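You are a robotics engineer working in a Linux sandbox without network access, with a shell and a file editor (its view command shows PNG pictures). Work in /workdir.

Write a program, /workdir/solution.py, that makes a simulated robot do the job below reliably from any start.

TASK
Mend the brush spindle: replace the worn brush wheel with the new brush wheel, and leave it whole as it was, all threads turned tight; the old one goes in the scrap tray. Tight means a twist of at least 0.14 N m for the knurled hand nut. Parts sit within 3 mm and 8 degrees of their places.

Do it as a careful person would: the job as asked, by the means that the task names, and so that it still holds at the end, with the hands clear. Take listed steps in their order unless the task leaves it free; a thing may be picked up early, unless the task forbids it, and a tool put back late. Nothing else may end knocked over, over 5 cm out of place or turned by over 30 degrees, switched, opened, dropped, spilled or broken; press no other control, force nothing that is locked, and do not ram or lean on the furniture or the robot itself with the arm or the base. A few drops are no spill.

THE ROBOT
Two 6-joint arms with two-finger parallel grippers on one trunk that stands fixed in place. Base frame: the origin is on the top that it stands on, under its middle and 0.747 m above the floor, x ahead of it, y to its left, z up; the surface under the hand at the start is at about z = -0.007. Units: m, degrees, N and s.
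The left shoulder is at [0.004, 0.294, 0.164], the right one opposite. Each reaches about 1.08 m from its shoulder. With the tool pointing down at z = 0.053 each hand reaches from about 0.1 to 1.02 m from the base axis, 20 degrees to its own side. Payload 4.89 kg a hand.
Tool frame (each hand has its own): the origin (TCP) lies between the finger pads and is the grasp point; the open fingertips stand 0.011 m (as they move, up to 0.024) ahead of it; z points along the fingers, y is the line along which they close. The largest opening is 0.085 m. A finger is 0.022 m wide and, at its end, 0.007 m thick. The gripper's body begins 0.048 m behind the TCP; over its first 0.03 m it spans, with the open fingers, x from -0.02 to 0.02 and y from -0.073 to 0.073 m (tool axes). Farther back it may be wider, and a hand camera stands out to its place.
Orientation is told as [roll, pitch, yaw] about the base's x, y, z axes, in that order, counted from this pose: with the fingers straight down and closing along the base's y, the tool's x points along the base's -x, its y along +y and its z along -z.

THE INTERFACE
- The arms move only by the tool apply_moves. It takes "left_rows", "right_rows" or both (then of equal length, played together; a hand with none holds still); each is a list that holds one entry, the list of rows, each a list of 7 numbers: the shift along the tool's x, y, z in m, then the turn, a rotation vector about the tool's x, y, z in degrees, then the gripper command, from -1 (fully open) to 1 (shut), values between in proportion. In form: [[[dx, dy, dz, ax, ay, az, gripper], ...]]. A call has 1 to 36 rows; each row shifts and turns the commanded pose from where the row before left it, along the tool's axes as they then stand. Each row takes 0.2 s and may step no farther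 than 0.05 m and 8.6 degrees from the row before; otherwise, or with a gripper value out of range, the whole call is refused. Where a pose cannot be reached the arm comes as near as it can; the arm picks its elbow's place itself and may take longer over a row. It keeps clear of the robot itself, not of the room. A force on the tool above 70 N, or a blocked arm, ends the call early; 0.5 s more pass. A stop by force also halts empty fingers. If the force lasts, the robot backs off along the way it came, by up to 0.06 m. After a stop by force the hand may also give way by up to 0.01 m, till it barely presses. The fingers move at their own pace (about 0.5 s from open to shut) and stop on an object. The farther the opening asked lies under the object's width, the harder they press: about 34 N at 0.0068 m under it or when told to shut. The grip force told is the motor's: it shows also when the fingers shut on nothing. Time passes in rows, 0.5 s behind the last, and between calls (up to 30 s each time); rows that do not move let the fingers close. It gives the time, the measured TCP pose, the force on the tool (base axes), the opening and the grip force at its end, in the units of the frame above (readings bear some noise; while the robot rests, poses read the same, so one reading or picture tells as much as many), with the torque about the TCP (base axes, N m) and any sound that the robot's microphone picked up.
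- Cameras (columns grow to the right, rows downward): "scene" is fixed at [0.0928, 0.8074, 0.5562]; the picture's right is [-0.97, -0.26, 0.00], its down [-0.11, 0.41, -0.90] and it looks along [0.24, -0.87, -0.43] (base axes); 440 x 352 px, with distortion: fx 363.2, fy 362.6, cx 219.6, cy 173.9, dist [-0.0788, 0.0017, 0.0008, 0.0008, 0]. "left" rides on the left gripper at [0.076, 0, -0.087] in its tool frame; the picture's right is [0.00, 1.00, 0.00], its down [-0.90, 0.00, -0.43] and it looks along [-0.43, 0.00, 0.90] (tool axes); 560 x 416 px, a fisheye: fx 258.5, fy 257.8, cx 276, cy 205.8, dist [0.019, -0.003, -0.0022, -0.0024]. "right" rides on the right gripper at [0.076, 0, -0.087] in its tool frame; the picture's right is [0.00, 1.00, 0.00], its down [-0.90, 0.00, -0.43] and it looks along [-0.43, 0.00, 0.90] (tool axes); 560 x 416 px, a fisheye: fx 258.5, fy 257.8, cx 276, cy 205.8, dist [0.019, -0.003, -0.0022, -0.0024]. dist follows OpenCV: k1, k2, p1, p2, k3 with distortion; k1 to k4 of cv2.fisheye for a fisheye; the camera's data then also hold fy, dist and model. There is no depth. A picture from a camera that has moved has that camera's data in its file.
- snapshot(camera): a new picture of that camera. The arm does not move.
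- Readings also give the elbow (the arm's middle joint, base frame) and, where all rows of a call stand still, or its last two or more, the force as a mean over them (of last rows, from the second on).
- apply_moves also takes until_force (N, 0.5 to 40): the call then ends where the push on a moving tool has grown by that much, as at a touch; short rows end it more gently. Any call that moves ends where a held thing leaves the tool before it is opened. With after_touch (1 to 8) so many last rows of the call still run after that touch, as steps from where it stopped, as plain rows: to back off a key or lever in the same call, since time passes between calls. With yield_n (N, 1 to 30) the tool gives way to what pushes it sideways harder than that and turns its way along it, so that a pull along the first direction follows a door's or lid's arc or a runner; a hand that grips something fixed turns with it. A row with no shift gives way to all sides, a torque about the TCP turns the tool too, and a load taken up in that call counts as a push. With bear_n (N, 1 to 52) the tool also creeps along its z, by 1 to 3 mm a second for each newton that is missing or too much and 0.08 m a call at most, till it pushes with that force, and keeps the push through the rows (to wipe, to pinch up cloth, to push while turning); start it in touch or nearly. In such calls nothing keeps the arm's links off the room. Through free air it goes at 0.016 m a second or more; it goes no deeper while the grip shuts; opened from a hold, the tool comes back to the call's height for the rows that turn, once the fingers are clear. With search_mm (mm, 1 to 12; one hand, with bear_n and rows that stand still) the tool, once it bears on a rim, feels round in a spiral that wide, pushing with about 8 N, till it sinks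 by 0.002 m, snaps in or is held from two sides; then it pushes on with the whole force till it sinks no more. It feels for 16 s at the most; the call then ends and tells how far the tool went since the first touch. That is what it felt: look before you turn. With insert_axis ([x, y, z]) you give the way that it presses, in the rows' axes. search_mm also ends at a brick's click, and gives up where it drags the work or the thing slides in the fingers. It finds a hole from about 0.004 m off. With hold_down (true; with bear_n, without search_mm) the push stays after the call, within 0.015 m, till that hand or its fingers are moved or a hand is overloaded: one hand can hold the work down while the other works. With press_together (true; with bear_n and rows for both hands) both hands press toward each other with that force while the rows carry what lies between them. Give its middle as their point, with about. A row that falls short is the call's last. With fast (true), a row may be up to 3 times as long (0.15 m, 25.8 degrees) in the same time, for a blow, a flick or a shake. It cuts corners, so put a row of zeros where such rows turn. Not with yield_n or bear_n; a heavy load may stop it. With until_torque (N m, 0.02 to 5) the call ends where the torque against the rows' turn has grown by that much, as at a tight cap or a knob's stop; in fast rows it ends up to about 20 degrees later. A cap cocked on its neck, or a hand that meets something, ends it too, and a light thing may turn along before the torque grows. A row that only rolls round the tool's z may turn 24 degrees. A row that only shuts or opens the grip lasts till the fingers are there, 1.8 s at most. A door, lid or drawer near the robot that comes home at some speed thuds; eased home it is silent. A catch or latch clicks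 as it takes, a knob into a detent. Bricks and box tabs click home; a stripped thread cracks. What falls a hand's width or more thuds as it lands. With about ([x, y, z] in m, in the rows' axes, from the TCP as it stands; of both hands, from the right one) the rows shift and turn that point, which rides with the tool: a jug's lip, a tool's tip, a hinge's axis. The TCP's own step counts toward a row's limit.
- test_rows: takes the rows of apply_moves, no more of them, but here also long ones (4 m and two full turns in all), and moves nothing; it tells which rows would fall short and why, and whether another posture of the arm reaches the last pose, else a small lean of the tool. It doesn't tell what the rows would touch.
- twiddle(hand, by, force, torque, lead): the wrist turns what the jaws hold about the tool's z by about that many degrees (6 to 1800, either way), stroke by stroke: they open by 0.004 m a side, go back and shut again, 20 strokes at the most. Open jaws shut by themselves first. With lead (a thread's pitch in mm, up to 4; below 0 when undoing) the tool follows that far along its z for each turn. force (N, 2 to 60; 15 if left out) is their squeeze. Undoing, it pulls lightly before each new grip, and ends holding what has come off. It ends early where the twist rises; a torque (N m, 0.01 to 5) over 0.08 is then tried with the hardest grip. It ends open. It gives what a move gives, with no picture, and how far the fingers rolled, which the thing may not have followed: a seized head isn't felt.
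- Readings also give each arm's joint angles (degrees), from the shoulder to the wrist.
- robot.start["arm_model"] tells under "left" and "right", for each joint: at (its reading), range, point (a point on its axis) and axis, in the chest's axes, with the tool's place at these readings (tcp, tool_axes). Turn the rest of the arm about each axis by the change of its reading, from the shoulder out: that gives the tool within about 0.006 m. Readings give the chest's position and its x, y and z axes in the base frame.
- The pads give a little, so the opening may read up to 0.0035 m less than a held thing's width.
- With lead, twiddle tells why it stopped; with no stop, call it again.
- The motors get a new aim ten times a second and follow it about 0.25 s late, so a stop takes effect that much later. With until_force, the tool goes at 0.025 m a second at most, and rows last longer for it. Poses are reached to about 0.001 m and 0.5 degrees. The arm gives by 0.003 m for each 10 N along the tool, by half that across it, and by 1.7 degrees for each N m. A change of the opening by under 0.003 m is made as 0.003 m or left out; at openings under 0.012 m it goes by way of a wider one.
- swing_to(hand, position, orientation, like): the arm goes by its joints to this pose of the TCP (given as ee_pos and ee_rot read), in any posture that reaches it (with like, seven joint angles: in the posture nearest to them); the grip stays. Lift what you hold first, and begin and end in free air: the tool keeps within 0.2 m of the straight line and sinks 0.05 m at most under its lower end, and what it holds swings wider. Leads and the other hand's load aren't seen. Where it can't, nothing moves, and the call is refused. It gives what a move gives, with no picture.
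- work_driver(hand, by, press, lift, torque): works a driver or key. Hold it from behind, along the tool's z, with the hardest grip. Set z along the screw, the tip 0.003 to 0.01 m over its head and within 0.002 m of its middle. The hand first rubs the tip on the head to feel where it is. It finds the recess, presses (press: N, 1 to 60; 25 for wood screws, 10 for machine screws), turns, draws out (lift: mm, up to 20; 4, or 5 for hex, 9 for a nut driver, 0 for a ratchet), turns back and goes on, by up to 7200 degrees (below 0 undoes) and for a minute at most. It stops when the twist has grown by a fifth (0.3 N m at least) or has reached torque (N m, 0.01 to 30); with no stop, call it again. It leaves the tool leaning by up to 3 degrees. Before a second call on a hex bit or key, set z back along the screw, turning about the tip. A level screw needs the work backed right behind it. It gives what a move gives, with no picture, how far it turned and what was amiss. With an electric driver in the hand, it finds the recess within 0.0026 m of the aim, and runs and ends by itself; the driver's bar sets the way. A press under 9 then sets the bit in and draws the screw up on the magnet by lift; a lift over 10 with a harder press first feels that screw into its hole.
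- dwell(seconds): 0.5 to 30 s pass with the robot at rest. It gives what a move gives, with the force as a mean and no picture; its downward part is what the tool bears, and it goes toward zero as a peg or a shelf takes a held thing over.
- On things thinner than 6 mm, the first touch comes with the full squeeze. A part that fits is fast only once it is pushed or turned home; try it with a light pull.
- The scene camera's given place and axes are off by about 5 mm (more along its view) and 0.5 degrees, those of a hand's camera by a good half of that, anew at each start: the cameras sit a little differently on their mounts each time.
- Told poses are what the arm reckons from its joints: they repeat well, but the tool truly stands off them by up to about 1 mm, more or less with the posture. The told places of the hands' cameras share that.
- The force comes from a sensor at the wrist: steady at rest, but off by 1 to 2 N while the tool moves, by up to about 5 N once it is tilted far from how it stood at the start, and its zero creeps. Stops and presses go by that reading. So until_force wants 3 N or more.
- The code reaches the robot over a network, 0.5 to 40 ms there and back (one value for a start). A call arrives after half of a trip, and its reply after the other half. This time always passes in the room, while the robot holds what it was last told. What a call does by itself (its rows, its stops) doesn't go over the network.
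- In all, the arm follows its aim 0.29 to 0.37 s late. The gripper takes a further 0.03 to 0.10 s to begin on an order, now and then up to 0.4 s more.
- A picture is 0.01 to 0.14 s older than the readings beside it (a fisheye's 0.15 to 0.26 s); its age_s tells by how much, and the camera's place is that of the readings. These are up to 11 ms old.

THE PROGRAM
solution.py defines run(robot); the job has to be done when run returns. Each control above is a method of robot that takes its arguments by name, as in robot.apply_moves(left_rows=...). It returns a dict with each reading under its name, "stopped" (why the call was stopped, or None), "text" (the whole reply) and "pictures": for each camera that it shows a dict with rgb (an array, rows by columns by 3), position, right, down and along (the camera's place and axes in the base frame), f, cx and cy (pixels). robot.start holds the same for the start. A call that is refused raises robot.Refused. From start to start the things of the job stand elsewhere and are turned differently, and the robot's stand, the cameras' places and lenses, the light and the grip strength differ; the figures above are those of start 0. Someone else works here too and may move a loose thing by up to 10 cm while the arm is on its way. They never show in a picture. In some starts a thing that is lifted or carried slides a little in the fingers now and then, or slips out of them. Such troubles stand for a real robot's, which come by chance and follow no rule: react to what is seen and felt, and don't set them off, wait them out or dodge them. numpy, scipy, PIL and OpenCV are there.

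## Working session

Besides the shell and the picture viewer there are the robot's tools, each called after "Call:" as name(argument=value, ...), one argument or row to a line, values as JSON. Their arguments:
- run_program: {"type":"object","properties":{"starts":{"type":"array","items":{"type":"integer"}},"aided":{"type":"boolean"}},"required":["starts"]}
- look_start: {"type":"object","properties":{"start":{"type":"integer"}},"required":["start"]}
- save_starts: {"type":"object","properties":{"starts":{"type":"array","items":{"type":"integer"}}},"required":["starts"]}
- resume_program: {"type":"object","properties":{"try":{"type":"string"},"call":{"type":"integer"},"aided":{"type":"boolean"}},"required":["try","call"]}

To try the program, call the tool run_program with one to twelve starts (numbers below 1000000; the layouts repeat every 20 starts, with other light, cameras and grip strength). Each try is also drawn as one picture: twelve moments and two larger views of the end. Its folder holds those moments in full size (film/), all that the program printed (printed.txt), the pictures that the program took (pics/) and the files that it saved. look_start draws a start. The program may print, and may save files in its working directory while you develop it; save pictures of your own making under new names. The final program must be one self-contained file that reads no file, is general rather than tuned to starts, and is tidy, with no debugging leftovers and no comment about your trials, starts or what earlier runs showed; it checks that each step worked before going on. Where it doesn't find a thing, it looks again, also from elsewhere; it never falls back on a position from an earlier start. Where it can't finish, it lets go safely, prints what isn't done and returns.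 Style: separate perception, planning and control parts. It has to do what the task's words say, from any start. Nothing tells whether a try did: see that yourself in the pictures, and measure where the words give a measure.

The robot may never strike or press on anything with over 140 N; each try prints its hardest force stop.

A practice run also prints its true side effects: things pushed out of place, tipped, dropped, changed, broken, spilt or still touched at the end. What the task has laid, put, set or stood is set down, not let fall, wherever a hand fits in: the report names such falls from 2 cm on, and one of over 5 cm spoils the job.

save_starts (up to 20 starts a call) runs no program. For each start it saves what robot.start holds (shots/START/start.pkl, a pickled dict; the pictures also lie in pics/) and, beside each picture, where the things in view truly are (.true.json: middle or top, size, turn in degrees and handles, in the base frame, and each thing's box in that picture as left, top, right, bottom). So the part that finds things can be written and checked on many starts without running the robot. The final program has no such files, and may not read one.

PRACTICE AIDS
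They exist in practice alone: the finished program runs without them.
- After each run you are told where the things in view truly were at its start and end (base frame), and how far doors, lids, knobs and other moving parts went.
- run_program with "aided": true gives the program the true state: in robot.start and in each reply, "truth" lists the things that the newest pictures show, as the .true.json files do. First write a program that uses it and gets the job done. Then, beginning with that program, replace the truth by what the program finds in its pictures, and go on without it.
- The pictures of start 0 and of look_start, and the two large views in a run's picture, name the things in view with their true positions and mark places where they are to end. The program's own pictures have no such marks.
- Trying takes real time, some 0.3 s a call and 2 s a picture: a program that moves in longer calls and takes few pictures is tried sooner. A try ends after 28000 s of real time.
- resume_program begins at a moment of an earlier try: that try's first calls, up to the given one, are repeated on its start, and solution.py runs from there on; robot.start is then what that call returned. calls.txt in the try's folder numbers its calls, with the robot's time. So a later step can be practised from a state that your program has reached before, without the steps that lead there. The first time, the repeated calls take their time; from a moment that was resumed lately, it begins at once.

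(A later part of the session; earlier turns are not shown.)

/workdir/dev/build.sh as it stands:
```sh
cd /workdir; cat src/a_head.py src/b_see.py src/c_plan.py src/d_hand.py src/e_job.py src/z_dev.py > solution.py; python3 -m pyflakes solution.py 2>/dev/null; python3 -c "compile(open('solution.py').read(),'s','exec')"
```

```bash
cd /workdir && cat src/c_plan.py src/d_hand.py
```

```text
# =======================================================================================
# Planning
# =======================================================================================

SHOULDER = np.array([0.06, 0.42, 0.164])       # on the left arm's first axis
WRIST_OFFSET = 0.134
ROLL_LIMIT = 165.0
RIGHT_PARK = np.array([0.30, -0.22, 0.66])
# The robot's own fixed parts as columns: x, y, radius and top.
BODY = ((0.06, 0.42, 0.075, 0.25), (0.02, 0.0, 0.08, 1.2),
        (0.06, -0.42, 0.075, 0.25), (0.025, -0.285, 0.075, 0.7))
LEANS = (0.0, 30.0, -30.0)
CLEAR = 0.012              # with less clearance than this the hand feels its way
ROOMY = 0.03               # more clearance than this is of no further use


@dataclass(frozen=True)
class Pose:
    tcp: np.ndarray
    yaw: float = 0.0
    lean: float = 0.0

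    @property
    def axes(self):
        return attitude(self.yaw, self.lean)

    @property
    def camera(self):
        return self.tcp + self.axes @ CAMERA

    def shifted(self, shift):
        return replace(self, tcp=self.tcp + shift)

    def at(self, z):
        return replace(self, tcp=at_height(self.tcp, z))

    def raised(self, z):
        """The pose at height z, or as near under it as the arm reaches."""
        pose, least = self.at(z), min(self.wrist()[2], 0.008) - 1e-6
        while pose.tcp[2] > self.tcp[2] + 0.005 and pose.wrist()[2] < least:
            pose = pose.shifted(-0.005 * UP)
        return pose

    def toward(self, other, share):
        return Pose(*(a + share * (b - a) for a, b in zip(astuple(self), astuple(other))))

    def wrist(self):
        """The wrist's three joints, the last one's angle, and their room from the upper arm."""
        axes = self.axes
        centre = self.tcp - 0.242 * axes[:, 2]
        out = centre - SHOULDER
        heading = (np.arctan2(out[1], out[0])
                   + np.arcsin(min(1.0, WRIST_OFFSET / apart(centre, SHOULDER))))
        ahead = np.array([np.cos(heading), np.sin(heading), 0.0])
        side = np.cross(UP, ahead)
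        link = unit(np.cross(axes[:, 2], side))
        middle = centre - 0.1 * link
        roll = np.degrees(np.arctan2(-link @ axes[:, 1], -link @ axes[:, 0]))
        room = min((point - SHOULDER) @ ahead for point in (middle, self.tcp)) - 0.125
        reach_left = 0.80 - np.linalg.norm(middle + 0.127 * side - SHOULDER)
        return np.array([centre, middle, middle + 0.127 * side]), roll, min(room, reach_left)

    def in_range(self):
        """Whether the last joint has some way left to both sides."""
        return abs(self.wrist()[1]) < ROLL_LIMIT - 15

    def unwound(self):
        """The same pose with the yaw that keeps the last joint inside its range."""
        joints, roll, _ = self.wrist()
        side = joints[2] - joints[1]
        natural = roll + np.degrees(np.arctan2(-side[0], side[1]))
        return replace(self, yaw=natural + wrap(self.yaw - natural))

    def rolled_to(self, roll):
        """The upright pose at this place in which the last joint stands at the given angle."""
        upright = Pose(self.tcp).unwound()
        return replace(upright, yaw=upright.yaw + roll - upright.wrist()[1])

    def balls(self, opening):
        """The hand and wrist as balls: x, y, z and radius."""
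        half = opening / 2
        hand = np.array([(0, side * y, z, radius) for side in (-1, 1) for y, z, radius in
                         ((half + 0.004, 0.011, 0.012), (half + 0.011, -0.018, 0.018),
                          (0.046, -0.058, 0.028))]
                        + [(0, 0, -0.09, 0.04), (0, 0, -0.16, 0.045), (0.076, 0, -0.1, 0.028)])
        hand[:, :3] = self.tcp + hand[:, :3] @ self.axes.T
        return np.vstack([hand, np.column_stack([self.wrist()[0], np.full(3, 0.058)])])


@dataclass(frozen=True)
class Hold:
    """How a part sits between the fingers."""
    part: Part
    foot: np.ndarray       # in the tool's frame
    lean: float            # lean of the hand at which the part is upright
    corner: float = 0.0    # direction of a corner of its bore, counted from the hand's yaw

    @classmethod
    def planned(cls, part, lean=None):
        lean = part.lean if lean is None else lean
        sin, cos = np.sin(np.radians(lean)), np.cos(np.radians(lean))
        tcp = np.array([0.0102 * sin, 0.0,
                        part.tips + fingertip_reach(part.width) * cos + 0.011 * abs(sin)])
        return cls(part, -attitude(0.0, lean).T @ tcp, lean)

    @classmethod
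    def tipped(cls, part, axis, yaw, lean):
        """For a tipped part. Righted by 45 degrees, even one on its edge will settle flat."""
        along, _, up = axis @ turn(yaw * UP)
        tilt = wrap(np.degrees(np.arctan2(along, up)), 180.0)
        return cls.planned(part, lean - np.clip(tilt, -45, 45))

    def pose(self, foot, yaw):
        """The hand's pose with the part upright at `foot`."""
        return Pose(foot - attitude(yaw, self.lean) @ self.foot, yaw, self.lean)

    def foot_at(self, pose):
        return pose.tcp + pose.axes @ self.foot


class Bench:
    """What stands where, and the poses and ways that this leaves free."""

    def __init__(self, spindle, plate_yaw):
        self.spindle = spindle                 # where its axis meets the table
        self.plate_yaw = plate_yaw
        self.stack = {part: part.seat          # heights of the parts that are on it
                      for part in (LOWER_SPACER, WORN, SPACER, BUFFING, FLANGE, NUT, CAP)}
        self.loose = {}                        # feet of the parts that lie about
        self.corners = {}                      # of the wheels' bores, as they first sat
        self.tray = None
        self.clutter = np.empty((0, 4))
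        self.bare = np.empty((0, 2))

    @property
    def table(self):
        return self.spindle[2]

    @property
    def shaft_corner(self):
        """Direction of a corner of the hexagonal shaft."""
        return circmean(list(self.corners.values()), high=60.0)

    def seat(self, part):
        return self.spindle + part.seat * UP

    def above_pin(self, part):
        """Where a part is clear of the pin; a wheel even with a spacer clinging under it."""
        return self.spindle + (PIN_TOP + 0.013 + SPACER.height * part.keyed) * UP

    def forget(self, part):
        self.stack.pop(part, None)
        self.loose.pop(part, None)

    def put(self, part, foot):
        self.forget(part)
        if apart(foot, self.spindle) < 0.01:
            self.stack[part] = foot[2] - self.table
        else:
            self.loose[part] = foot

    def is_taken(self, place):
        """Whether the stack or a known part is at a place."""
        return (apart(place, self.spindle) < WORN.radius
                or any(apart(place, foot) < part.radius for part, foot in self.loose.items()))

    def in_tray(self, place, margin=0.0):
        middle, yaw = self.tray
        return np.abs((place - middle) @ turn(yaw * UP)[:, :2]).max() < TRAY_SIDE / 2 - margin

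    def levels(self, part, place):
        """The heights at which a part may lie near a place."""
        heights = [TRAY_FLOOR if self.in_tray(place) else 0.0]
        if apart(place, self.spindle) < np.hypot(*PLATE_SIDES) / 2:
            heights.append(PLATE_TOP)
        if part.keyed:
            heights.append(heights[0] + SPACER.height)
        return self.table + np.array(heights)

    def spindle_levels(self, part):
        """The heights at which a part may rest on the spindle."""
        if part is NUT:
            heights = [self.stack.get(part, part.seat), THREAD_TOP]
        else:
            heights = [part.seat] + [SHAFT_TOP] * (part.seat < SHAFT_TOP - 0.01)
        return self.table + np.array(heights)

    def stands_on_spacer(self, wheel):
        return wheel in self.loose and abs(self.loose[wheel][2] - self.table - SPACER.height) < 0.002

    def avoid(self, place, radius):
        self.clutter = np.vstack([self.clutter, (*place[:2], radius, self.table + 0.03)])

    def map_clutter(self, grid, bare):
        """Whatever hides the mat and is no part of the job is taken to be steep and tall."""
        for x, y, radius, _ in self.things():
            bare = bare | (grid.distance(np.array([x, y])) < radius + 0.012)
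        depth = ndimage.distance_transform_edt(~bare) * grid.step
        cells = np.dstack([grid.xy, np.full(depth.shape, 0.005),
                           self.table + np.minimum(0.27, 3.5 * depth)])[::3, ::3]
        self.clutter = cells[~bare[::3, ::3]]
        self.bare = grid.xy[::4, ::4][bare[::4, ::4]]

    def things(self, ignored=()):
        """The things of the job as columns. "spindle", "tray" and parts can be ignored."""
        columns = [(*foot[:2], part.radius, foot[2] + part.height)
                   for part, foot in self.loose.items() if part not in ignored]
        if "spindle" not in ignored:
            tiers = [(PLATE_SIDES[1] / 2, PLATE_TOP), (WORN.radius, WORN.seat), (0.01, PIN_TOP)]
            tiers += [(part.radius, foot + part.height) for part, foot in self.stack.items()]
            columns += [(*self.spindle[:2], radius, self.table + top) for radius, top in tiers]
            columns += [(x, y, 0.012, self.table + PLATE_TOP) for x, y, _ in
                        self.spindle + rectangle(PLATE_SIDES - 0.024, self.plate_yaw)]
        if self.tray is not None and "tray" not in ignored:
            middle, yaw = self.tray
            columns.append((*middle[:2], TRAY_SIDE / 2, self.table + TRAY_FLOOR))
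            columns += [(x, y, 0.003, self.table + TRAY_RIM)
                        for x, y, _ in middle + rectangle(TRAY_SIDE, yaw)]
        return np.reshape(columns, (-1, 4))

    def clearance(self, pose, opening, hold=None, ignored=()):
        """Least distance of the hand, and of what it holds, from anything else."""
        balls = pose.balls(opening)
        if hold is not None:
            rim = hold.foot_at(pose) + circle(hold.part.radius - 0.008,
                                              0.008 - SPACER.height * hold.part.keyed, 8)[0]
            balls = np.vstack([balls, np.column_stack([rim, np.full(8, 0.008)])])
        columns = np.vstack([BODY, self.clutter, self.things(ignored)])
        beside = cdist(balls[:, :2], columns[:, :2]) - columns[:, 2]
        above = balls[:, 2:3] - columns[:, 3]
        gaps = np.hypot(np.maximum(beside, 0), np.maximum(above, 0)) - balls[:, 3:]
        sunk = np.minimum(gaps.min(axis=1), 0.0).sum()
        return min(gaps.min() + sunk, pose.wrist()[2], ROOMY)

    def by_room(self, poses, part, liked=0.0, ignored=(), least=-0.01):
        """The poses round a part that are free from above: the roomiest first, then by yaw."""
        rated = [([self.clearance(pose.shifted(rise * UP), part.width + 0.02, None, (part, *ignored))
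                   for rise in (0.0, 0.03)], pose)
                 for pose in map(Pose.unwound, poses) if pose.in_range()]
        rated.sort(key=lambda r: 4e-5 * abs(wrap(r[1].yaw - liked)) - np.mean(r[0]))
        return [pose for clearances, pose in rated if min(clearances) > least]

    def grips(self, hold, foot, liked=0.0, yaws=range(-180, 180, 15), **options):
        """Free poses that have a held part upright at `foot`."""
        return self.by_room([hold.pose(foot, yaw) for yaw in yaws], hold.part, liked, **options)

    def rough_grips(self, part, foot, axis):
        """Free poses, leaning ones too, in which the jaws close across a part's axis."""
        poses = []
        for yaw, lean in product(range(-180, 180, 10), LEANS):
            hold = Hold.tipped(part, axis, yaw, lean)
            if abs(axis @ attitude(yaw)[:, 1]) < 0.14 and -31 < hold.lean < 46:
                middle = hold.foot + attitude(0.0, hold.lean)[2] * part.height / 2
                poses.append(Pose(foot + axis * part.height / 2 - attitude(yaw, lean) @ middle,
                                  yaw, lean))
        return self.by_room(poses, part)

    def viewpoints(self, place):
        """Free poses, well apart, from which the open hand sees a place past the spindle."""
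        cameras, aside = [], min(apart(place, self.spindle), 0.08)
        for height, side, lean, yaw in product((0.09, 0.15), (0.0, 0.08, -0.08), LEANS,
                                               range(0, 360, 45)):
            pose = Pose(place + turn(yaw * UP) @ (0.0, side, height), yaw, lean).unwound()
            if (apart(0.7 * place + 0.3 * pose.camera, self.spindle) > aside and pose.in_range()
                    and all(apart(pose.camera, other) > 0.07 for other in cameras)
                    and self.clearance(pose, FULL_OPENING) > CLEAR):
                cameras.append(pose.camera)
                yield pose

    def parking_places(self, hold, liked):
        """Poses for setting a part down with room all round, nearest to the spindle first."""
        columns = np.vstack([BODY, self.clutter, self.things()])
        room = (cdist(self.bare, columns[:, :2]) - columns[:, 2]).min(axis=1) - hold.part.radius
        way = np.linalg.norm(self.bare - self.spindle[:2], axis=1)
        out = np.linalg.norm(self.bare - SHOULDER[:2], axis=1)
        fit = (room > 0.045) & (way > 0.15) & (out > 0.32) & (out < 0.72)
        for place in self.bare[fit][np.argsort(way[fit])]:
            yield from self.grips(hold, at_height(place, self.table), liked,
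                                  liked + np.arange(0, 360, 45), least=0.025)[:1]

    def route(self, start, goal, opening, hold=None):
        """Poses that lead up, across and down to the goal, as low as is clear of everything."""
        lowest = min(max(start.tcp[2], goal.tcp[2]), self.table + 0.27)
        middle = start.toward(goal, 0.5)
        away = unit(at_height(middle.tcp - SHOULDER, 0.0))
        wide = middle.shifted(away * max(0.0, 0.4 - apart(middle.tcp, SHOULDER)))
        detours = ([], [wide], [replace(start, tcp=wide.tcp), replace(goal, tcp=wide.tcp)])
        best, chosen = -np.inf, None
        for rise in np.arange(0.0, self.table + 0.37 - lowest, 0.03):
            for detour in detours:
                stops = [pose.raised(lowest + rise) for pose in (start, *detour, goal)]
                ends = min(stops[0].wrist()[2], stops[-1].wrist()[2], CLEAR) - 0.001
                clearance = min(self.clearance(a.toward(b, share), opening, hold)
                                for a, b in zip(stops, stops[1:])
                                for share in np.linspace(0, 1, 3 + int(apart(a.tcp, b.tcp) / 0.025
                                                                       + abs(a.yaw - b.yaw) / 25)))
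                if clearance >= ends:
                    return stops + [goal]
                if clearance > best + 0.002:
                    best, chosen = clearance, stops
        return chosen + [goal]


def chart_bench(views, cap):
    """The bench as the views show it, or None if the tray or the new wheel is not in them."""
    spindle = cap - CAP.seat * UP
    bench = Bench(spindle, plate_yaw(views, spindle))
    bench.tray = find_tray(views, bench.table)
    wheels = likely_places(views, NEW, bench.table)
    if bench.tray is None or not wheels:
        return None
    bench.loose[NEW] = wheels[0]
    bench.map_clutter(*bare_table(views, bench.table))
    return bench


# Places from which the hand overlooks the table: the usual ones, then further ones.
LOOKOUTS = (((0.36, 0.36, 0.44), (0.33, 0.18, 0.44), (0.30, 0.02, 0.40)),
            ((0.48, -0.02, 0.36), (0.50, 0.20, 0.42), (0.48, 0.48, 0.42)))
# Poses round the end cap's top from which the camera's mount is measured: shift, yaw, lean.
MOUNT_VIEWS = (((0.0, 0.0, 0.11), 0, 0), ((0.0, 0.0, 0.04), -90, 0), ((0.04, 0.06, 0.04), 0, 0),
               ((0.04, -0.06, 0.04), 0, 0), ((0.01, 0.0, 0.04), 0, 30), ((0.0, 0.0, 0.04), 90, 0),
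               ((0.0, 0.0, 0.04), 0, 0))


# =======================================================================================
# Control: the hand
# =======================================================================================

MOST_ROWS = 36
ROW_TURN = 8.4
ROW_ROLL = 23.9
BRISK, GENTLE, SLOW, CREEP = 0.04, 0.012, 0.005, 0.002     # lengths of a row
TOUCH, PUSH = 5.0, 12.0                                    # N


def grip_command(opening):
    return float(np.clip(1 - 2 * opening / FULL_OPENING, -1, 1))


class Hand:
    """One arm, moved by poses in the base frame."""

    def __init__(self, robot, side):
        self.robot, self.side = robot, side
        self.reply = robot.start
        self.command = grip_command(self.opening)
        self.aim, self.aim_axes = self.tcp, self.axes      # the commanded pose
        self.mount = np.zeros(6)
        self.sounds = ""

    def read(self, name):
        return np.array(self.reply[f"{self.side}_{name}"], float)

    @property
    def opening(self):
        return float(self.read("opening"))

    @property
    def tcp(self):
        return self.read("ee_pos")

    @property
    def axes(self):
        return attitude(*self.read("ee_rot")[::-1])

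    @property
    def last_joint(self):
        return self.read("joint angles")[-1]

    @property
    def pose(self):
        """The commanded pose, from which all rows count."""
        _, lean, yaw = Rotation.from_matrix(self.aim_axes @ FINGERS_DOWN).as_euler("xyz", True)
        natural = self.last_joint - self.read("joint angles")[0]
        return Pose(self.aim, natural + wrap(yaw - natural), lean)

    def correct_aim(self, share):
        """Draw the reckoned commanded pose toward the measured one, which scatters round it."""
        self.aim = self.aim + share * (self.tcp - self.aim)
        self.aim_axes = self.aim_axes @ turn(share * turn_between(self.aim_axes, self.axes))

    def rows_through(self, poses, step, angle=ROW_TURN):
        """Rows that lead through the poses."""
        rows, last = [], self.pose
        tcp, axes = self.aim, self.aim_axes
        for pose in poses:
            swing = np.hypot(pose.yaw - last.yaw, pose.lean - last.lean)
            way = np.linalg.norm(pose.tcp - last.tcp)
            if way < 1e-4 and swing < 0.05 and pose is not poses[-1]:
                continue
            count = int(max(way / step, swing / (angle - 0.3))) + 1
            for index in range(1, count + 1):
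                next_pose = last.toward(pose, index / count)
                vector = turn_between(axes, next_pose.axes)
                vector *= min(1.0, angle / max(np.linalg.norm(vector), 1e-9))
                rows.append([*(axes.T @ (next_pose.tcp - tcp)), *vector])
                tcp, axes = next_pose.tcp, axes @ turn(vector)
            last = pose
        return rows

    def _argument(self, rows):
        return {f"{self.side}_rows": [[[*map(float, row), self.command] for row in rows]]}

    def play(self, rows, **limits):
        """Run the rows; True if something stopped them."""
        for first in range(0, len(rows), MOST_ROWS):
            batch = rows[first:first + MOST_ROWS]
            self.reply = self.robot.apply_moves(**self._argument(batch), **limits)
            self.sounds += str(self.reply.get("heard") or "")
            for row in batch:
                self.aim = self.aim + self.aim_axes @ row[:3]
                self.aim_axes = self.aim_axes @ turn(row[3:])
            if self.reply["stopped"]:
                self.aim = at_height(self.aim, self.tcp[2])
            if ("yield_n" in limits or np.linalg.norm(self.tcp - self.aim) > 0.003
                    or np.linalg.norm(turn_between(self.axes, self.aim_axes)) > 2.0):
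                self.correct_aim(1.0)
            if self.reply["stopped"]:
                return True
        return False

    def can_follow(self, poses):
        rows = self.rows_through(poses, step=0.2, angle=45.0)
        return "fall short" not in self.robot.test_rows(**self._argument(rows))["text"]

    def move(self, *poses, step=BRISK):
        """Go through free air."""
        if self.play(self.rows_through(poses, step)):
            raise Trouble(self.reply["stopped"])
        if np.linalg.norm(self.tcp - poses[-1].tcp) > 0.012:
            raise Trouble("the arm fell short of its goal")
        self.correct_aim(0.2)

    def feel(self, pose, force, step=SLOW, **limits):
        """Go slowly toward a pose; True if a push of `force` was met on the way."""
        return self.play(self.rows_through([pose], step), until_force=force, **limits)

    def approach(self, pose):
        """Come down slowly on a pose; True if nothing was in the way."""
        self.feel(pose, TOUCH)
        return self.tcp[2] < pose.tcp[2] + 0.002

    def roll(self, angle, advance=0.0, **limits):
        """Turn about the tool's axis, clockwise from above if positive; True if stopped."""
        count = int(abs(angle) / ROW_ROLL) + 1
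        return self.play([[0, 0, advance / count, 0, 0, angle / count]] * count, **limits)

    def open(self, opening=FULL_OPENING):
        if self.command != grip_command(opening):
            self.command = grip_command(opening)
            self.play([[0] * 6])

    def shut_on(self, part):
        self.open(0.0)
        return self.holds(part)

    def holds(self, part):
        return self.command == 1.0 and abs(self.opening - part.width) < 0.003

    def rest(self):
        self.reply = self.robot.dwell(seconds=0.5)

    def look(self):
        """A picture, taken once the arm has come to rest."""
        self.rest()
        return View(self.robot.snapshot(camera=self.side)["pictures"][self.side], self.mount)
```

```bash
cd /workdir && cat src/e_job.py
```

```text
# =======================================================================================
# Control: the job
# =======================================================================================

ATTEMPTS = 8
HOVER = 0.05
OVERLOOK = PIN_TOP + 0.04  # height of the empty hand over the spindle
SLIDE = 0.008              # a part may slide this far in the fingers; no thing is as thin
STROKE = 2 * ROLL_LIMIT
TIGHT = 0.30               # N m; the task asks for 0.14
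# What to try when a part catches on the end of the shaft: shifts along and across the
# fingers' width, and a twist.
NUDGES = ((0, 0, 0), (0, 0, 9), (0, 0, -9), (0.0012, 0, 0), (-0.0012, 0, 0), (0, 0.0012, 0),
          (0, -0.0012, 0), (0, 0, 18), (0, 0, 27), (0, 0, -18), (0, 0, -27))


class Job:
    def __init__(self, robot):
        self.hand, self.idle_hand = Hand(robot, "left"), Hand(robot, "right")
        self.setbacks = (Trouble, robot.Refused)
        self.bench = None
        self.hold = None

    def steps(self):
        """Each step can be begun anew after a setback."""
        yield "find the spindle, the tray and the new wheel", self.survey
        for part in (CAP, NUT, FLANGE, BUFFING, SPACER):
            yield f"take off the {part.name}", partial(self.strip, part)
        yield "lay the worn brush wheel in the scrap tray", self.scrap
        yield "fit the new brush wheel", partial(self.fit, NEW)
        yield "fit the spacer and the buffing wheel", self.fit_spacer_and_wheel
        yield "fit the clamp flange", partial(self.fit, FLANGE)
        yield "screw the hand nut tight", self.fit_nut
        yield "press the end cap on", self.fit_cap
        yield "make sure that the worn brush wheel is still in the tray", self.scrap

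    def attempt(self, step):
        """Do a step, clearing up after each setback; True if it worked."""
        for count in range(ATTEMPTS):
            try:
                if count:
                    self.recover()
                step()
                return True
            except self.setbacks as setback:
                print(f"Setback: {setback}")
        return False

    def recover(self):
        """Empty the hand, lift it clear and see whether the stand is still in its place."""
        hand, bench = self.hand, self.bench
        if bench is None:
            return
        if self.hold and apart(self.held_foot, bench.spindle) < 0.01:
            on_thread = self.hold.part is NUT and self.held_height < THREAD_TOP + 0.0025
            if on_thread or not hand.holds(self.hold.part) or not self.lift_off():
                self.leave_on_spindle()
        if self.hold and hand.opening > 0.004:
            self.park()
        self.let_go()
        self.sight_on_spindle(max(bench.stack, key=bench.stack.get))

    def give_up(self):
        """Let go safely: if the part cannot be parked, lower it till it rests on something."""
        hand = self.hand
        if not self.attempt(self.recover):
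            with suppress(*self.setbacks):
                if self.hold:
                    hand.feel(hand.pose.at(self.bench.table), TOUCH, CREEP)
                self.let_go()

    @property
    def held_foot(self):
        return self.hold.foot_at(self.hand.pose)

    @property
    def held_height(self):
        return self.held_foot[2] - self.bench.table

    # ----- getting about -----

    def travel(self, goal):
        """Go round whatever is in the way, gently with a part, and by feel into tight places."""
        hand, hold = self.hand, self.hold
        way = self.bench.route(hand.pose, goal, hand.opening, hold)
        cramped = (way[-2].tcp[2] > goal.tcp[2] + 0.005
                   and self.bench.clearance(goal, hand.opening, hold) < CLEAR)
        hand.move(*(way[:-1] if cramped else way), step=GENTLE if hold else BRISK)
        if cramped and not hand.approach(goal):
            raise Trouble("something was in the way")

    def can_reach(self, pose):
        hand = self.hand
        way = self.bench.route(hand.pose, pose.shifted(HOVER * UP), hand.opening, self.hold)
        return hand.can_follow(way + [pose])

    def reachable(self, poses):
        """The first of some poses that the arm can go to, or None."""
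        return next(filter(self.can_reach, islice(poses, 10)), None)

    def first_reachable(self, poses):
        pose = self.reachable(poses)
        if pose is None:
            raise Trouble("no free pose was within the arm's reach")
        return pose

    # ----- finding things -----

    def look_round(self):
        """Views of the whole table; asked for more, it adds views from further places."""
        hand, views = self.hand, []
        for lookouts in LOOKOUTS:
            hand.open()
            for place in lookouts:
                goal = Pose(np.array(place))
                if self.bench:
                    self.travel(goal)
                else:
                    hand.move(hand.pose.at(goal.tcp[2]), goal)
                views.append(hand.look())
            yield views

    def survey(self):
        self.idle_hand.move(Pose(RIGHT_PARK))
        for views in self.look_round():
            cap = find_spindle(views)
            if cap is not None and chart_bench(views, cap):
                break
        else:
            raise Trouble("the spindle, the tray or the new wheel was not seen")
        self.bench = chart_bench(views, self.measure_cap(cap, views))
        if self.bench is None:
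            raise Trouble("the tray or the new wheel was not seen")

    def measure_cap(self, cap, far_views):
        """The end cap's foot by sight and touch; this also corrects the camera's mount."""
        hand, views = self.hand, []
        for shift, yaw, lean in MOUNT_VIEWS:
            hand.play(hand.rows_through([Pose(cap + CAP.height * UP + shift, yaw, lean)], BRISK))
            views.append(hand.look())
        _, cap = calibrate(views + far_views, cap)
        hand.move(Pose(cap + (ON_CAP + 0.008) * UP))
        hand.open(0.0)
        if not hand.feel(hand.pose.shifted(-0.018 * UP), 3.5, CREEP / 2):
            raise Trouble("the end cap was not felt where it was seen")
        hand.mount, cap = calibrate(views, at_height(cap, hand.tcp[2] - ON_CAP), height_known=True)
        hand.move(hand.pose.shifted(0.02 * UP))
        for view in far_views:
            view.remount(hand.mount)
        return cap

    def see_tray(self):
        """Find the tray anew; True if the worn wheel is seen to lie in it."""
        bench = self.bench
        for views in self.look_round():
            tray = find_tray(views, bench.table)
            if tray:
                bench.tray = tray
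                foot = bench.loose.get(WORN)
                return (foot is not None and bench.in_tray(foot, margin=0.035)
                        and any(colour_match(view, WORN, foot) > 0.25 for view in views))
        raise Trouble("the scrap tray was not seen")

    def sight_on_spindle(self, part):
        """Whether a part is seen on the spindle. Follows the stand if two views show it moved."""
        hand, bench = self.hand, self.bench
        hand.open()
        elsewhere = []
        for yaw in (0.0, 70.0, -70.0):
            self.travel(Pose(bench.spindle + OVERLOOK * UP, yaw))
            seen = locate_part(hand.look(), part, bench.spindle, bench.spindle_levels(part))
            note("spindle", part, seen, bench.seat(part))
            if seen is None:
                continue
            if abs(seen.foot[2] - bench.seat(part)[2]) < 0.003:
                if any(apart(seen.foot, foot) < 0.0015 for foot in elsewhere):
                    bench.spindle = at_height(seen.foot, bench.table)
                elsewhere.append(seen.foot)
            if apart(seen.foot, bench.spindle) < 0.0025:
                bench.put(part, seen.foot)
                return True
        return False

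    def sight_loose(self, part, place):
        """Look for a part lying near a place and note where it is; gives the sighting or None."""
        seen = locate_part(self.hand.look(), part, place, self.bench.levels(part, place))
        note("table", part, seen, place)
        self.bench.loose.pop(part, None)
        if seen:
            self.bench.put(part, seen.foot)
        return seen

    def sight_tipped(self, part, place):
        """Look from up to three sides for a part near a place; gives the sighting or None."""
        views = []
        for pose in islice(filter(self.can_reach, self.bench.viewpoints(place)), 3):
            self.travel(pose)
            views.append(self.hand.look())
        seen = locate_tipped(views, part, place)
        log("TIPPED", part.name, _f(place, 1000), _STATE["snap"] - len(views), len(views), seen and (_f(seen.foot, 1000), _f(seen.axes[:, 2], 1, 2), round(seen.support, 2)), _truth(part))
        return seen

    def whereabouts(self, part):
        """Places all over the table at which something looks like a lost part."""
        bench = self.bench
        for views in self.look_round():
            for foot in likely_places(views, part, bench.table)[:5]:
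                if not bench.is_taken(foot):
                    yield foot

    def see_hold(self):
        """Correct the hold by a picture; gives the size of the correction."""
        hand, hold = self.hand, self.hold
        view = hand.look()
        self.check_hold()
        foot = hand.tcp + hand.axes @ hold.foot
        seen = sight_held_part(view, hold.part, foot, hand.pose.yaw)
        note("hold", hold.part, seen, foot)
        if seen.support < 0.5:
            raise Trouble(f"the {hold.part.name} sits askew in the fingers")
        self.hold = replace(hold, foot=hand.axes.T @ (seen.foot - hand.tcp))
        return apart(seen.foot, foot)

    def check_hold(self):
        if not self.hand.holds(self.hold.part):
            raise Trouble(f"the {self.hold.part.name} slipped in the fingers")

    # ----- gripping and letting go -----

    def grip(self, part, foot, yaw):
        """Come down on a part and shut the fingers; True if they have it."""
        hand, hold = self.hand, Hold.planned(part)
        pose = hold.pose(foot, yaw)
        hand.move(pose.shifted(0.03 * UP))
        if part.keyed:
            hold = replace(hold, corner=bore_corner(hand.look(), part, foot) - yaw)
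        hand.open(part.width + 0.018)
        if not (hand.approach(pose) and hand.shut_on(part)):
            self.let_go()
            return False
        self.hold = replace(hold, foot=hand.axes.T @ (foot - hand.tcp) * [1, 0, 1])
        return True

    def grip_on_spindle(self, part):
        """Grip a part if it is on the spindle; False if it is not."""
        bench = self.bench
        if part in bench.loose:
            return False
        if self.sight_on_spindle(part) or part in bench.stack:
            foot = bench.spindle + bench.stack[part] * UP
            pose = self.first_reachable(bench.grips(Hold.planned(part), foot, ignored=["spindle"]))
            self.travel(pose.at(bench.table + OVERLOOK))
            if self.grip(part, foot, pose.yaw):
                if part in (BUFFING, WORN):
                    bench.corners.setdefault(part, self.hold.corner + pose.yaw)
                return True
        bench.forget(part)
        return False

    def grip_upright(self, part, foot):
        """Grip a part that lies flat near a place; True if the fingers have it."""
        for _ in range(3):
            pose = self.reachable(self.bench.grips(Hold.planned(part), foot))
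            if pose is None:
                break
            self.travel(pose.shifted(HOVER * UP))
            seen = self.sight_loose(part, foot)
            if seen is None:
                break
            if np.linalg.norm(seen.foot - foot) < 0.008 and self.grip(part, seen.foot, pose.yaw):
                return True
            foot = seen.foot
        self.bench.loose.pop(part, None)
        return False

    def grip_roughly(self, part, place):
        """Grip and lift a part that lies tipped or cramped near a place; True if that worked."""
        hand = self.hand
        seen = self.sight_tipped(part, place)
        pose = seen and self.reachable(self.bench.rough_grips(part, seen.foot, seen.axes[:, 2]))
        if pose is None:
            return False
        hand.open(part.width + 0.018)
        self.travel(pose.shifted(HOVER * UP))
        hand.feel(pose.shifted(-0.003 * UP), 3.5, CREEP)
        if not hand.shut_on(part) or hand.feel(pose.shifted(HOVER * UP), PUSH):
            self.let_go()
            return False
        self.hold = Hold.tipped(part, seen.axes[:, 2], pose.yaw, pose.lean)
        return True

    def pick_up(self, part):
        """Find a loose part and grip it; one that lies awkwardly is first put straight."""
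        loose = self.bench.loose
        self.hand.open()
        if part in loose and self.grip_upright(part, loose[part]):
            return
        for place in self.whereabouts(part):
            if self.grip_upright(part, place):
                return
            if self.grip_roughly(part, place):
                self.park()
                if self.grip_upright(part, loose[part]):
                    return
        raise Trouble(f"the {part.name} was not found where it can be gripped")

    def let_go(self):
        """Open a little, rise clear, then open fully."""
        hand, bench = self.hand, self.bench
        self.hold = None
        hand.open(hand.opening + 0.018)
        height = bench.table + OVERLOOK
        if apart(hand.tcp, bench.spindle) > 0.03:
            height = min(height, hand.tcp[2] + HOVER)
        if height > hand.tcp[2] + 0.002:
            hand.move(hand.pose.at(height))
        hand.open()

    def leave_on_spindle(self):
        self.bench.put(self.hold.part, self.held_foot)
        self.let_go()

    def touch_down(self, pose):
        """Lower the held part till it touches; gives how far above the pose that was."""
        hand = self.hand
        self.travel(pose.shifted(0.04 * UP))
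        if not (hand.feel(pose.shifted(0.016 * UP), TOUCH)
                or hand.feel(pose.shifted(-0.016 * UP), 4.0, CREEP)):
            raise Trouble(f"the {self.hold.part.name} did not come to stand")
        if hand.opening < 0.004:
            raise Trouble(f"the {self.hold.part.name} slipped out of the fingers")
        note("set", self.hold.part, Sighting(hand.tcp, None, 0), pose.tcp)
        return hand.tcp[2] - pose.tcp[2]

    def leave_lying(self):
        part, foot = self.hold.part, self.held_foot
        self.let_go()
        if not self.sight_loose(part, foot):
            raise Trouble(f"the {part.name} is not where it was set down")

    def park(self):
        """Set the held part down on a free spot.

        A touch far too early means that something lies there, unless it is just as early at
        the next spot, as when a spacer clings under the part.
        """
        hand, bench, expected = self.hand, self.bench, 0.0
        for _ in range(4):
            pose = self.first_reachable(bench.parking_places(self.hold, hand.pose.yaw))
            early = self.touch_down(pose)
            if early < SLIDE or abs(early - expected) < 0.003:
                return self.leave_lying()
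            expected = early
            bench.avoid(self.held_foot, self.hold.part.radius)
        raise Trouble(f"no free spot was found for the {self.hold.part.name}")

    # ----- taking the stack apart -----

    def lift_off(self):
        """Draw the held part straight up off the spindle; True if it came."""
        hand, part = self.hand, self.hold.part
        clear = hand.pose.shifted((self.bench.above_pin(part) - self.held_foot) * UP)
        if part is CAP:
            stopped = hand.play(hand.rows_through([clear], CREEP))
        else:
            stopped = hand.feel(clear, PUSH)
        return not stopped and hand.holds(part)

    def fetch(self, part):
        """Take a part from wherever it is."""
        if not self.grip_on_spindle(part):
            return self.pick_up(part)
        if part is NUT:
            self.unscrew()
        if not self.lift_off():
            self.check_hold()
            raise Trouble(f"the {part.name} did not come off the spindle")
        self.bench.forget(part)

    def regrip_nut(self, roll):
        """Take the nut anew with the last joint at the given angle."""
        hand = self.hand
        if abs(hand.last_joint - roll) < 10:
            return
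        pose = Pose(at_height(self.bench.spindle, hand.pose.tcp[2])).rolled_to(roll)
        hand.open(NUT.width + 0.012)
        hand.roll(hand.pose.yaw - pose.yaw)
        hand.move(pose)
        hand.shut_on(NUT)
        self.check_hold()
        self.hold = replace(self.hold, foot=self.hold.foot * [0, 0, 1])

    def resists_pull(self):
        """Whether what is held stays where it is under a light pull."""
        hand = self.hand
        start = hand.pose
        resists = hand.feel(start.shifted(0.004 * UP), 4.0, CREEP / 2)
        self.check_hold()
        if resists:
            hand.move(start)
        return resists

    def unscrew(self):
        for _ in range(12):
            if self.held_height > THREAD_TOP - 0.001 and not self.resists_pull():
                return
            self.regrip_nut(-ROLL_LIMIT)
            if self.hand.roll(-STROKE, -PITCH * STROKE / 360):
                raise Trouble("the hand nut did not turn")
        raise Trouble("the hand nut did not come off its thread")

    def strip(self, part):
        if part is SPACER and self.bench.stands_on_spacer(BUFFING):
            self.bench.forget(SPACER)
        else:
            self.fetch(part)
            self.park()

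    def scrap(self):
        """Lay the worn wheel in the tray, till it is seen to lie there."""
        bench = self.bench
        for _ in range(3):
            if self.see_tray():
                return
            self.fetch(WORN)
            poses = bench.grips(self.hold, bench.tray[0], self.hand.pose.yaw, ignored=["tray"])
            if self.touch_down(self.first_reachable(poses)) > SLIDE:
                raise Trouble("the worn brush wheel did not reach the floor of the tray")
            self.leave_lying()
        raise Trouble("the worn brush wheel is not in the tray")

    # ----- building it up again -----

    def bring_over_pin(self):
        """Carry the held part to above the pin, turned as it has to go on."""
        bench, part = self.bench, self.hold.part
        self.see_hold()
        if part is NUT:
            yaw = Pose(bench.seat(NUT)).rolled_to(ROLL_LIMIT).yaw
        else:
            yaws = (bench.shaft_corner - self.hold.corner + np.arange(0, 360, 60) if part.keyed
                    else np.arange(0, 360, 15))
            yaw = self.first_reachable(
                bench.grips(self.hold, bench.seat(part), yaws=yaws, ignored=["spindle"])).yaw
        self.travel(self.hold.pose(bench.above_pin(part), yaw))
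        if self.see_hold() > 0.0012:
            raise Trouble(f"the {part.name} slid in the fingers")
        self.hand.move(self.hold.pose(bench.above_pin(part) - 0.006 * UP, yaw))

    def slide_down(self, depth):
        """Lower the held part till it stops; True if its foot has then reached `depth`."""
        hand = self.hand
        for force, limits in [(TOUCH, {})] + 4 * [(PUSH, {"yield_n": 3.0})]:
            before = self.held_height
            beyond = hand.pose.shifted((min(depth - before, 0.0) - 0.006) * UP)
            touched = hand.feel(beyond, force, CREEP, **limits)
            self.check_hold()
            note("lower", self.hold.part, Sighting(self.held_foot, None, 0), self.bench.spindle + depth * UP)
            if not touched:
                raise Trouble(f"the {self.hold.part.name} found nothing to rest on")
            if self.held_height < depth + 0.0022:
                return True
            if limits and before - self.held_height < 0.001:
                break
        return False

    def thread_on(self, part, depth):
        """Bring a part from wherever it is down the spindle, till its foot rests at `depth`."""
        hand, bench = self.hand, self.bench
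        if not self.grip_on_spindle(part):
            self.pick_up(part)
            self.bring_over_pin()
        yaw = hand.pose.yaw
        for along, across, twist in NUDGES:
            if twist and not part.keyed:
                continue
            if along or across or twist:
                foot = bench.spindle + turn(yaw * UP) @ (along, across, self.held_height + 0.004)
                hand.feel(hand.pose.shifted(0.004 * UP), PUSH)
                hand.feel(self.hold.pose(foot, yaw + twist), TOUCH)
            if self.slide_down(depth):
                return
            if self.held_height < SHAFT_TOP - 0.008:
                break
        if part is not CAP and self.held_height < depth + SLIDE:
            self.leave_on_spindle()
            raise Trouble(f"the {part.name} stopped short or slid, and needs a new grip")
        raise Trouble(f"the {part.name} did not go down the shaft")

    def fit(self, part):
        self.thread_on(part, part.seat)
        self.leave_on_spindle()

    def fit_spacer_and_wheel(self):
        """A spacer that clings under the wheel goes on with it; the wheel's height proves it."""
        bench = self.bench
        if not bench.stands_on_spacer(BUFFING) and BUFFING not in bench.stack:
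            self.fit(SPACER)
        self.fit(BUFFING)

    def fit_nut(self):
        hand = self.hand
        self.thread_on(NUT, THREAD_TOP)
        for stroke in range(12):
            self.regrip_nut(ROLL_LIMIT)
            if hand.roll(STROKE, PITCH * STROKE / 360, until_torque=0.09) and self.tighten():
                break
            if stroke == 0 and not self.resists_pull():
                self.lift_off()
                raise Trouble("the hand nut did not take its thread")
        else:
            raise Trouble("the hand nut did not come tight")
        note("nut", NUT, Sighting(self.held_foot, None, 0), self.bench.seat(NUT))
        if self.held_height > NUT.seat + 0.003:
            self.unscrew()
            raise Trouble("the hand nut jammed above its seat")
        self.leave_on_spindle()

    def tighten(self):
        """Turn on in small steps as far as the wrist can; True once the twist is reached."""
        hand = self.hand
        while hand.last_joint > -ROLL_LIMIT:
            hand.roll(4.0 if hand.read("ft_torque")[2] < 0.6 * TIGHT else 2.0)
            self.check_hold()
            if hand.read("ft_torque")[2] > TIGHT:
                hand.rest()
                if hand.read("ft_torque")[2] > 0.9 * TIGHT:
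                    return True
        return False

    def fit_cap(self):
        """Set the cap on the pin, then press on it with the shut fingers till it snaps."""
        hand = self.hand
        hand.sounds = ""
        self.thread_on(CAP, CAP.seat + 0.002)
        self.leave_on_spindle()
        top = replace(hand.pose, tcp=self.bench.seat(CAP) + ON_CAP * UP)
        hand.open(0.0)
        hand.move(top.shifted(0.006 * UP))
        for force in (15, 25, 40):
            hand.feel(top.shifted(-0.02 * UP), force, CREEP)
            note("cap " + hand.sounds, CAP, Sighting(hand.tcp, None, 0), top.tcp)
            if "snap" in hand.sounds:
                break
        hand.move(top.shifted(0.1 * UP))
        hand.open()
        if "snap" not in hand.sounds:
            self.fetch(CAP)
            raise Trouble("the end cap did not snap on")


def run(robot):
    job = Job(robot)
    steps = list(job.steps())
    for index, (name, step) in enumerate(steps):
        log("STEP", name)
        if not job.attempt(step):
            job.give_up()
            print("Not done: " + "; ".join(name for name, _ in steps[index:]))
            return
    print("The spindle is mended and the worn wheel lies in the scrap tray.")
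```

```bash
cd /workdir && cat src/z_dev.py; cat dev/end.py; cat dev/at.sh; sh dev/build.sh; wc -l solution.py
```

```text
import pickle, time, traceback, sys
_T0 = time.time()
_LOG = open("log.txt", "w")
_STATE = {"truth": {}, "n": 0, "snap": 0, "t": 0}
def log(*a):
    print(*a, file=_LOG, flush=True)
def _f(x, k=1, d=1):
    return "[" + " ".join(f"{v*k:.{d}f}" for v in np.ravel(x)) + "]"
_NAMES = {"end cap": "end cap", "hand nut": "knurled hand nut", "spacer": "brass spacer", "lower spacer": "brass spacer"}
_print = print
def print(*a, **k):
    if not k:
        _print("PRINT", *a, file=_LOG, flush=True); a = (_STATE["n"], str(a[0])[:130])
    _print(*a, **k)
def note(tag, part, seen, expected):
    if seen is None:
        return log("NOTE", tag, part.name, f"snap {_STATE['snap'] - 1}", "UNSEEN")
    t = _STATE["truth"].get(_NAMES.get(part.name, part.name))
    err = "" if t is None else f"vs truth {_f(seen.foot + part.height / 2 * UP - t['centre'], 1000)} tilt {t['tilt']} yaw {t['yaw']}"
    log("NOTE", tag, part.name, f"snap {_STATE['snap'] - 1}", _f(seen.foot - expected, 1000), f"sup {seen.support:.2f}", err)
def _truth(part):
    t = _STATE["truth"].get(_NAMES.get(part.name, part.name))
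    return t and f"truth {_f(t['centre'], 1000, 0)} tilt {t['tilt']} yaw {t['yaw']}"
class Proxy:
    def __init__(s, r):
        s.r = r; s.start = r.start; s.Refused = r.Refused; s.last = r.start
    def __getattr__(s, name):
        def call(**kw):
            who = ">".join(f.name for f in traceback.extract_stack()[-6:-1] if f.name not in ("run", "play", "<module>", "_run"))
            out = getattr(s.r, name)(**kw)
            _STATE["n"] += 1
            if "truth" in out:
                _STATE["truth"] = {t["name"]: t for t in out["truth"]}
            if name == "snapshot":
                pic = dict(out["pictures"][kw["camera"]]); L = s.last
                pic.update(ee_pos=L["left_ee_pos"], ee_rot=L["left_ee_rot"], opening=L["left_opening"], truth=out.get("truth"), who=who, mount=_STATE["job"].hand.mount, hold=_STATE["job"].hold and astuple(_STATE["job"].hold), spindle=_STATE["job"].bench and _STATE["job"].bench.spindle)
                pickle.dump(pic, open(f"s{_STATE['snap']:03d}.pkl", "wb")); log(_STATE["n"], "SNAP", _STATE["snap"], who); _STATE["snap"] += 1
            elif name == "test_rows":
                log(_STATE["n"], "TEST", out["text"][:150].replace("\n", " "))
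            else:
                s.last = L = out
                extra = {a: b for a, b in L.items() if not a.startswith(("left", "right", "chest", "stopped")) and a not in ("text", "pictures", "truth", "time", "arm_model")}
                hold = _STATE["job"].hold; w = ""
                t = hold and _STATE["truth"].get(_NAMES.get(hold.part.name, hold.part.name))
                if t:
                    R = attitude(*L["left_ee_rot"][::-1]); H = turn(L["left_ee_rot"][2] * UP)
                    w = f"| in hand {_f(H.T @ (np.array(t['centre']) - hold.part.height / 2 * UP - L['left_ee_pos'] - R @ hold.foot), 1000)} t{t['tilt']}"
                log(_STATE["n"], f"t{L['time']}", who[-38:], _f(L["left_ee_pos"], 1000), _f(L["left_ee_rot"]), "F", _f(L.get("left_mean force", L["left_wrist_force"])), "Tz", L["left_ft_torque"][2], "op", L["left_opening"], L["left_gripper_force"], ("STOP " + L["stopped"][:130]) if L["stopped"] else "", extra or "", w)
            return out
        return call
_run = run
_init = Job.__init__
def _init2(self, robot):
    _STATE["job"] = self; _init(self, robot)
Job.__init__ = _init2
def run(robot):
    p = Proxy(robot)
    try:
        _run(p)
    except Exception as e:
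        log(traceback.format_exc()); print("FAILED", repr(e)[:200])
        if isinstance(e, Trouble):
            _STATE["job"].hand.look()
    print(f"robot {p.last['time']} s, real {time.time() - _T0:.0f} s, calls {_STATE['n']}")
# summary of end states from the last truth in the logs' snapshots is not complete; use printed + log
import sys,re
for d in sys.argv[1:]:
    L=open(d+'/log.txt').read().split('\n'); step=''; out=[]
    for i,l in enumerate(L):
        if l.startswith('STEP'): step=l[5:]
        if l.startswith('PRINT Setback'):
            p=[x for x in L[max(0,i-3):i] if 'in hand' in x]
            out.append(f"   {step}: {re.sub(r'stopped in row.*hand.: |; the commanded.*','',l[15:])} {p[-1].split('|')[-1] if p else ''}")
    low=[(m[1][:3],round(float(m[2]))) for l in L for m in [re.match(r'NOTE lower (.*) snap \d+ \[\S+ \S+ (\S+)\]',l)] if m and abs(float(m[2]))>1.5]
    print(d[5:],' '.join(f'{a}{b}' for a,b in low)); print(*out,sep='\n',end='\n' if out else '')
# usage: at.sh run call before after
grep -v "^ \|^Trace\|^$\|SNAP\|>rest" runs/$1/log.txt | grep -B$3 -A$4 "^$2 " | sed 's/stopped in row/r/; s/(left hand): the force on the tool changed by[^|{]*/force /; s/(left hand): //; s/; the commanded pose[^|{]*/ /; s/^\([0-9]* t[0-9.]*\) [a-z_>]*>\([a-z_]*>[a-z_]*\) /\1 \2 /; s/  */ /g' | cut -c1-190
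1694 solution.py
```

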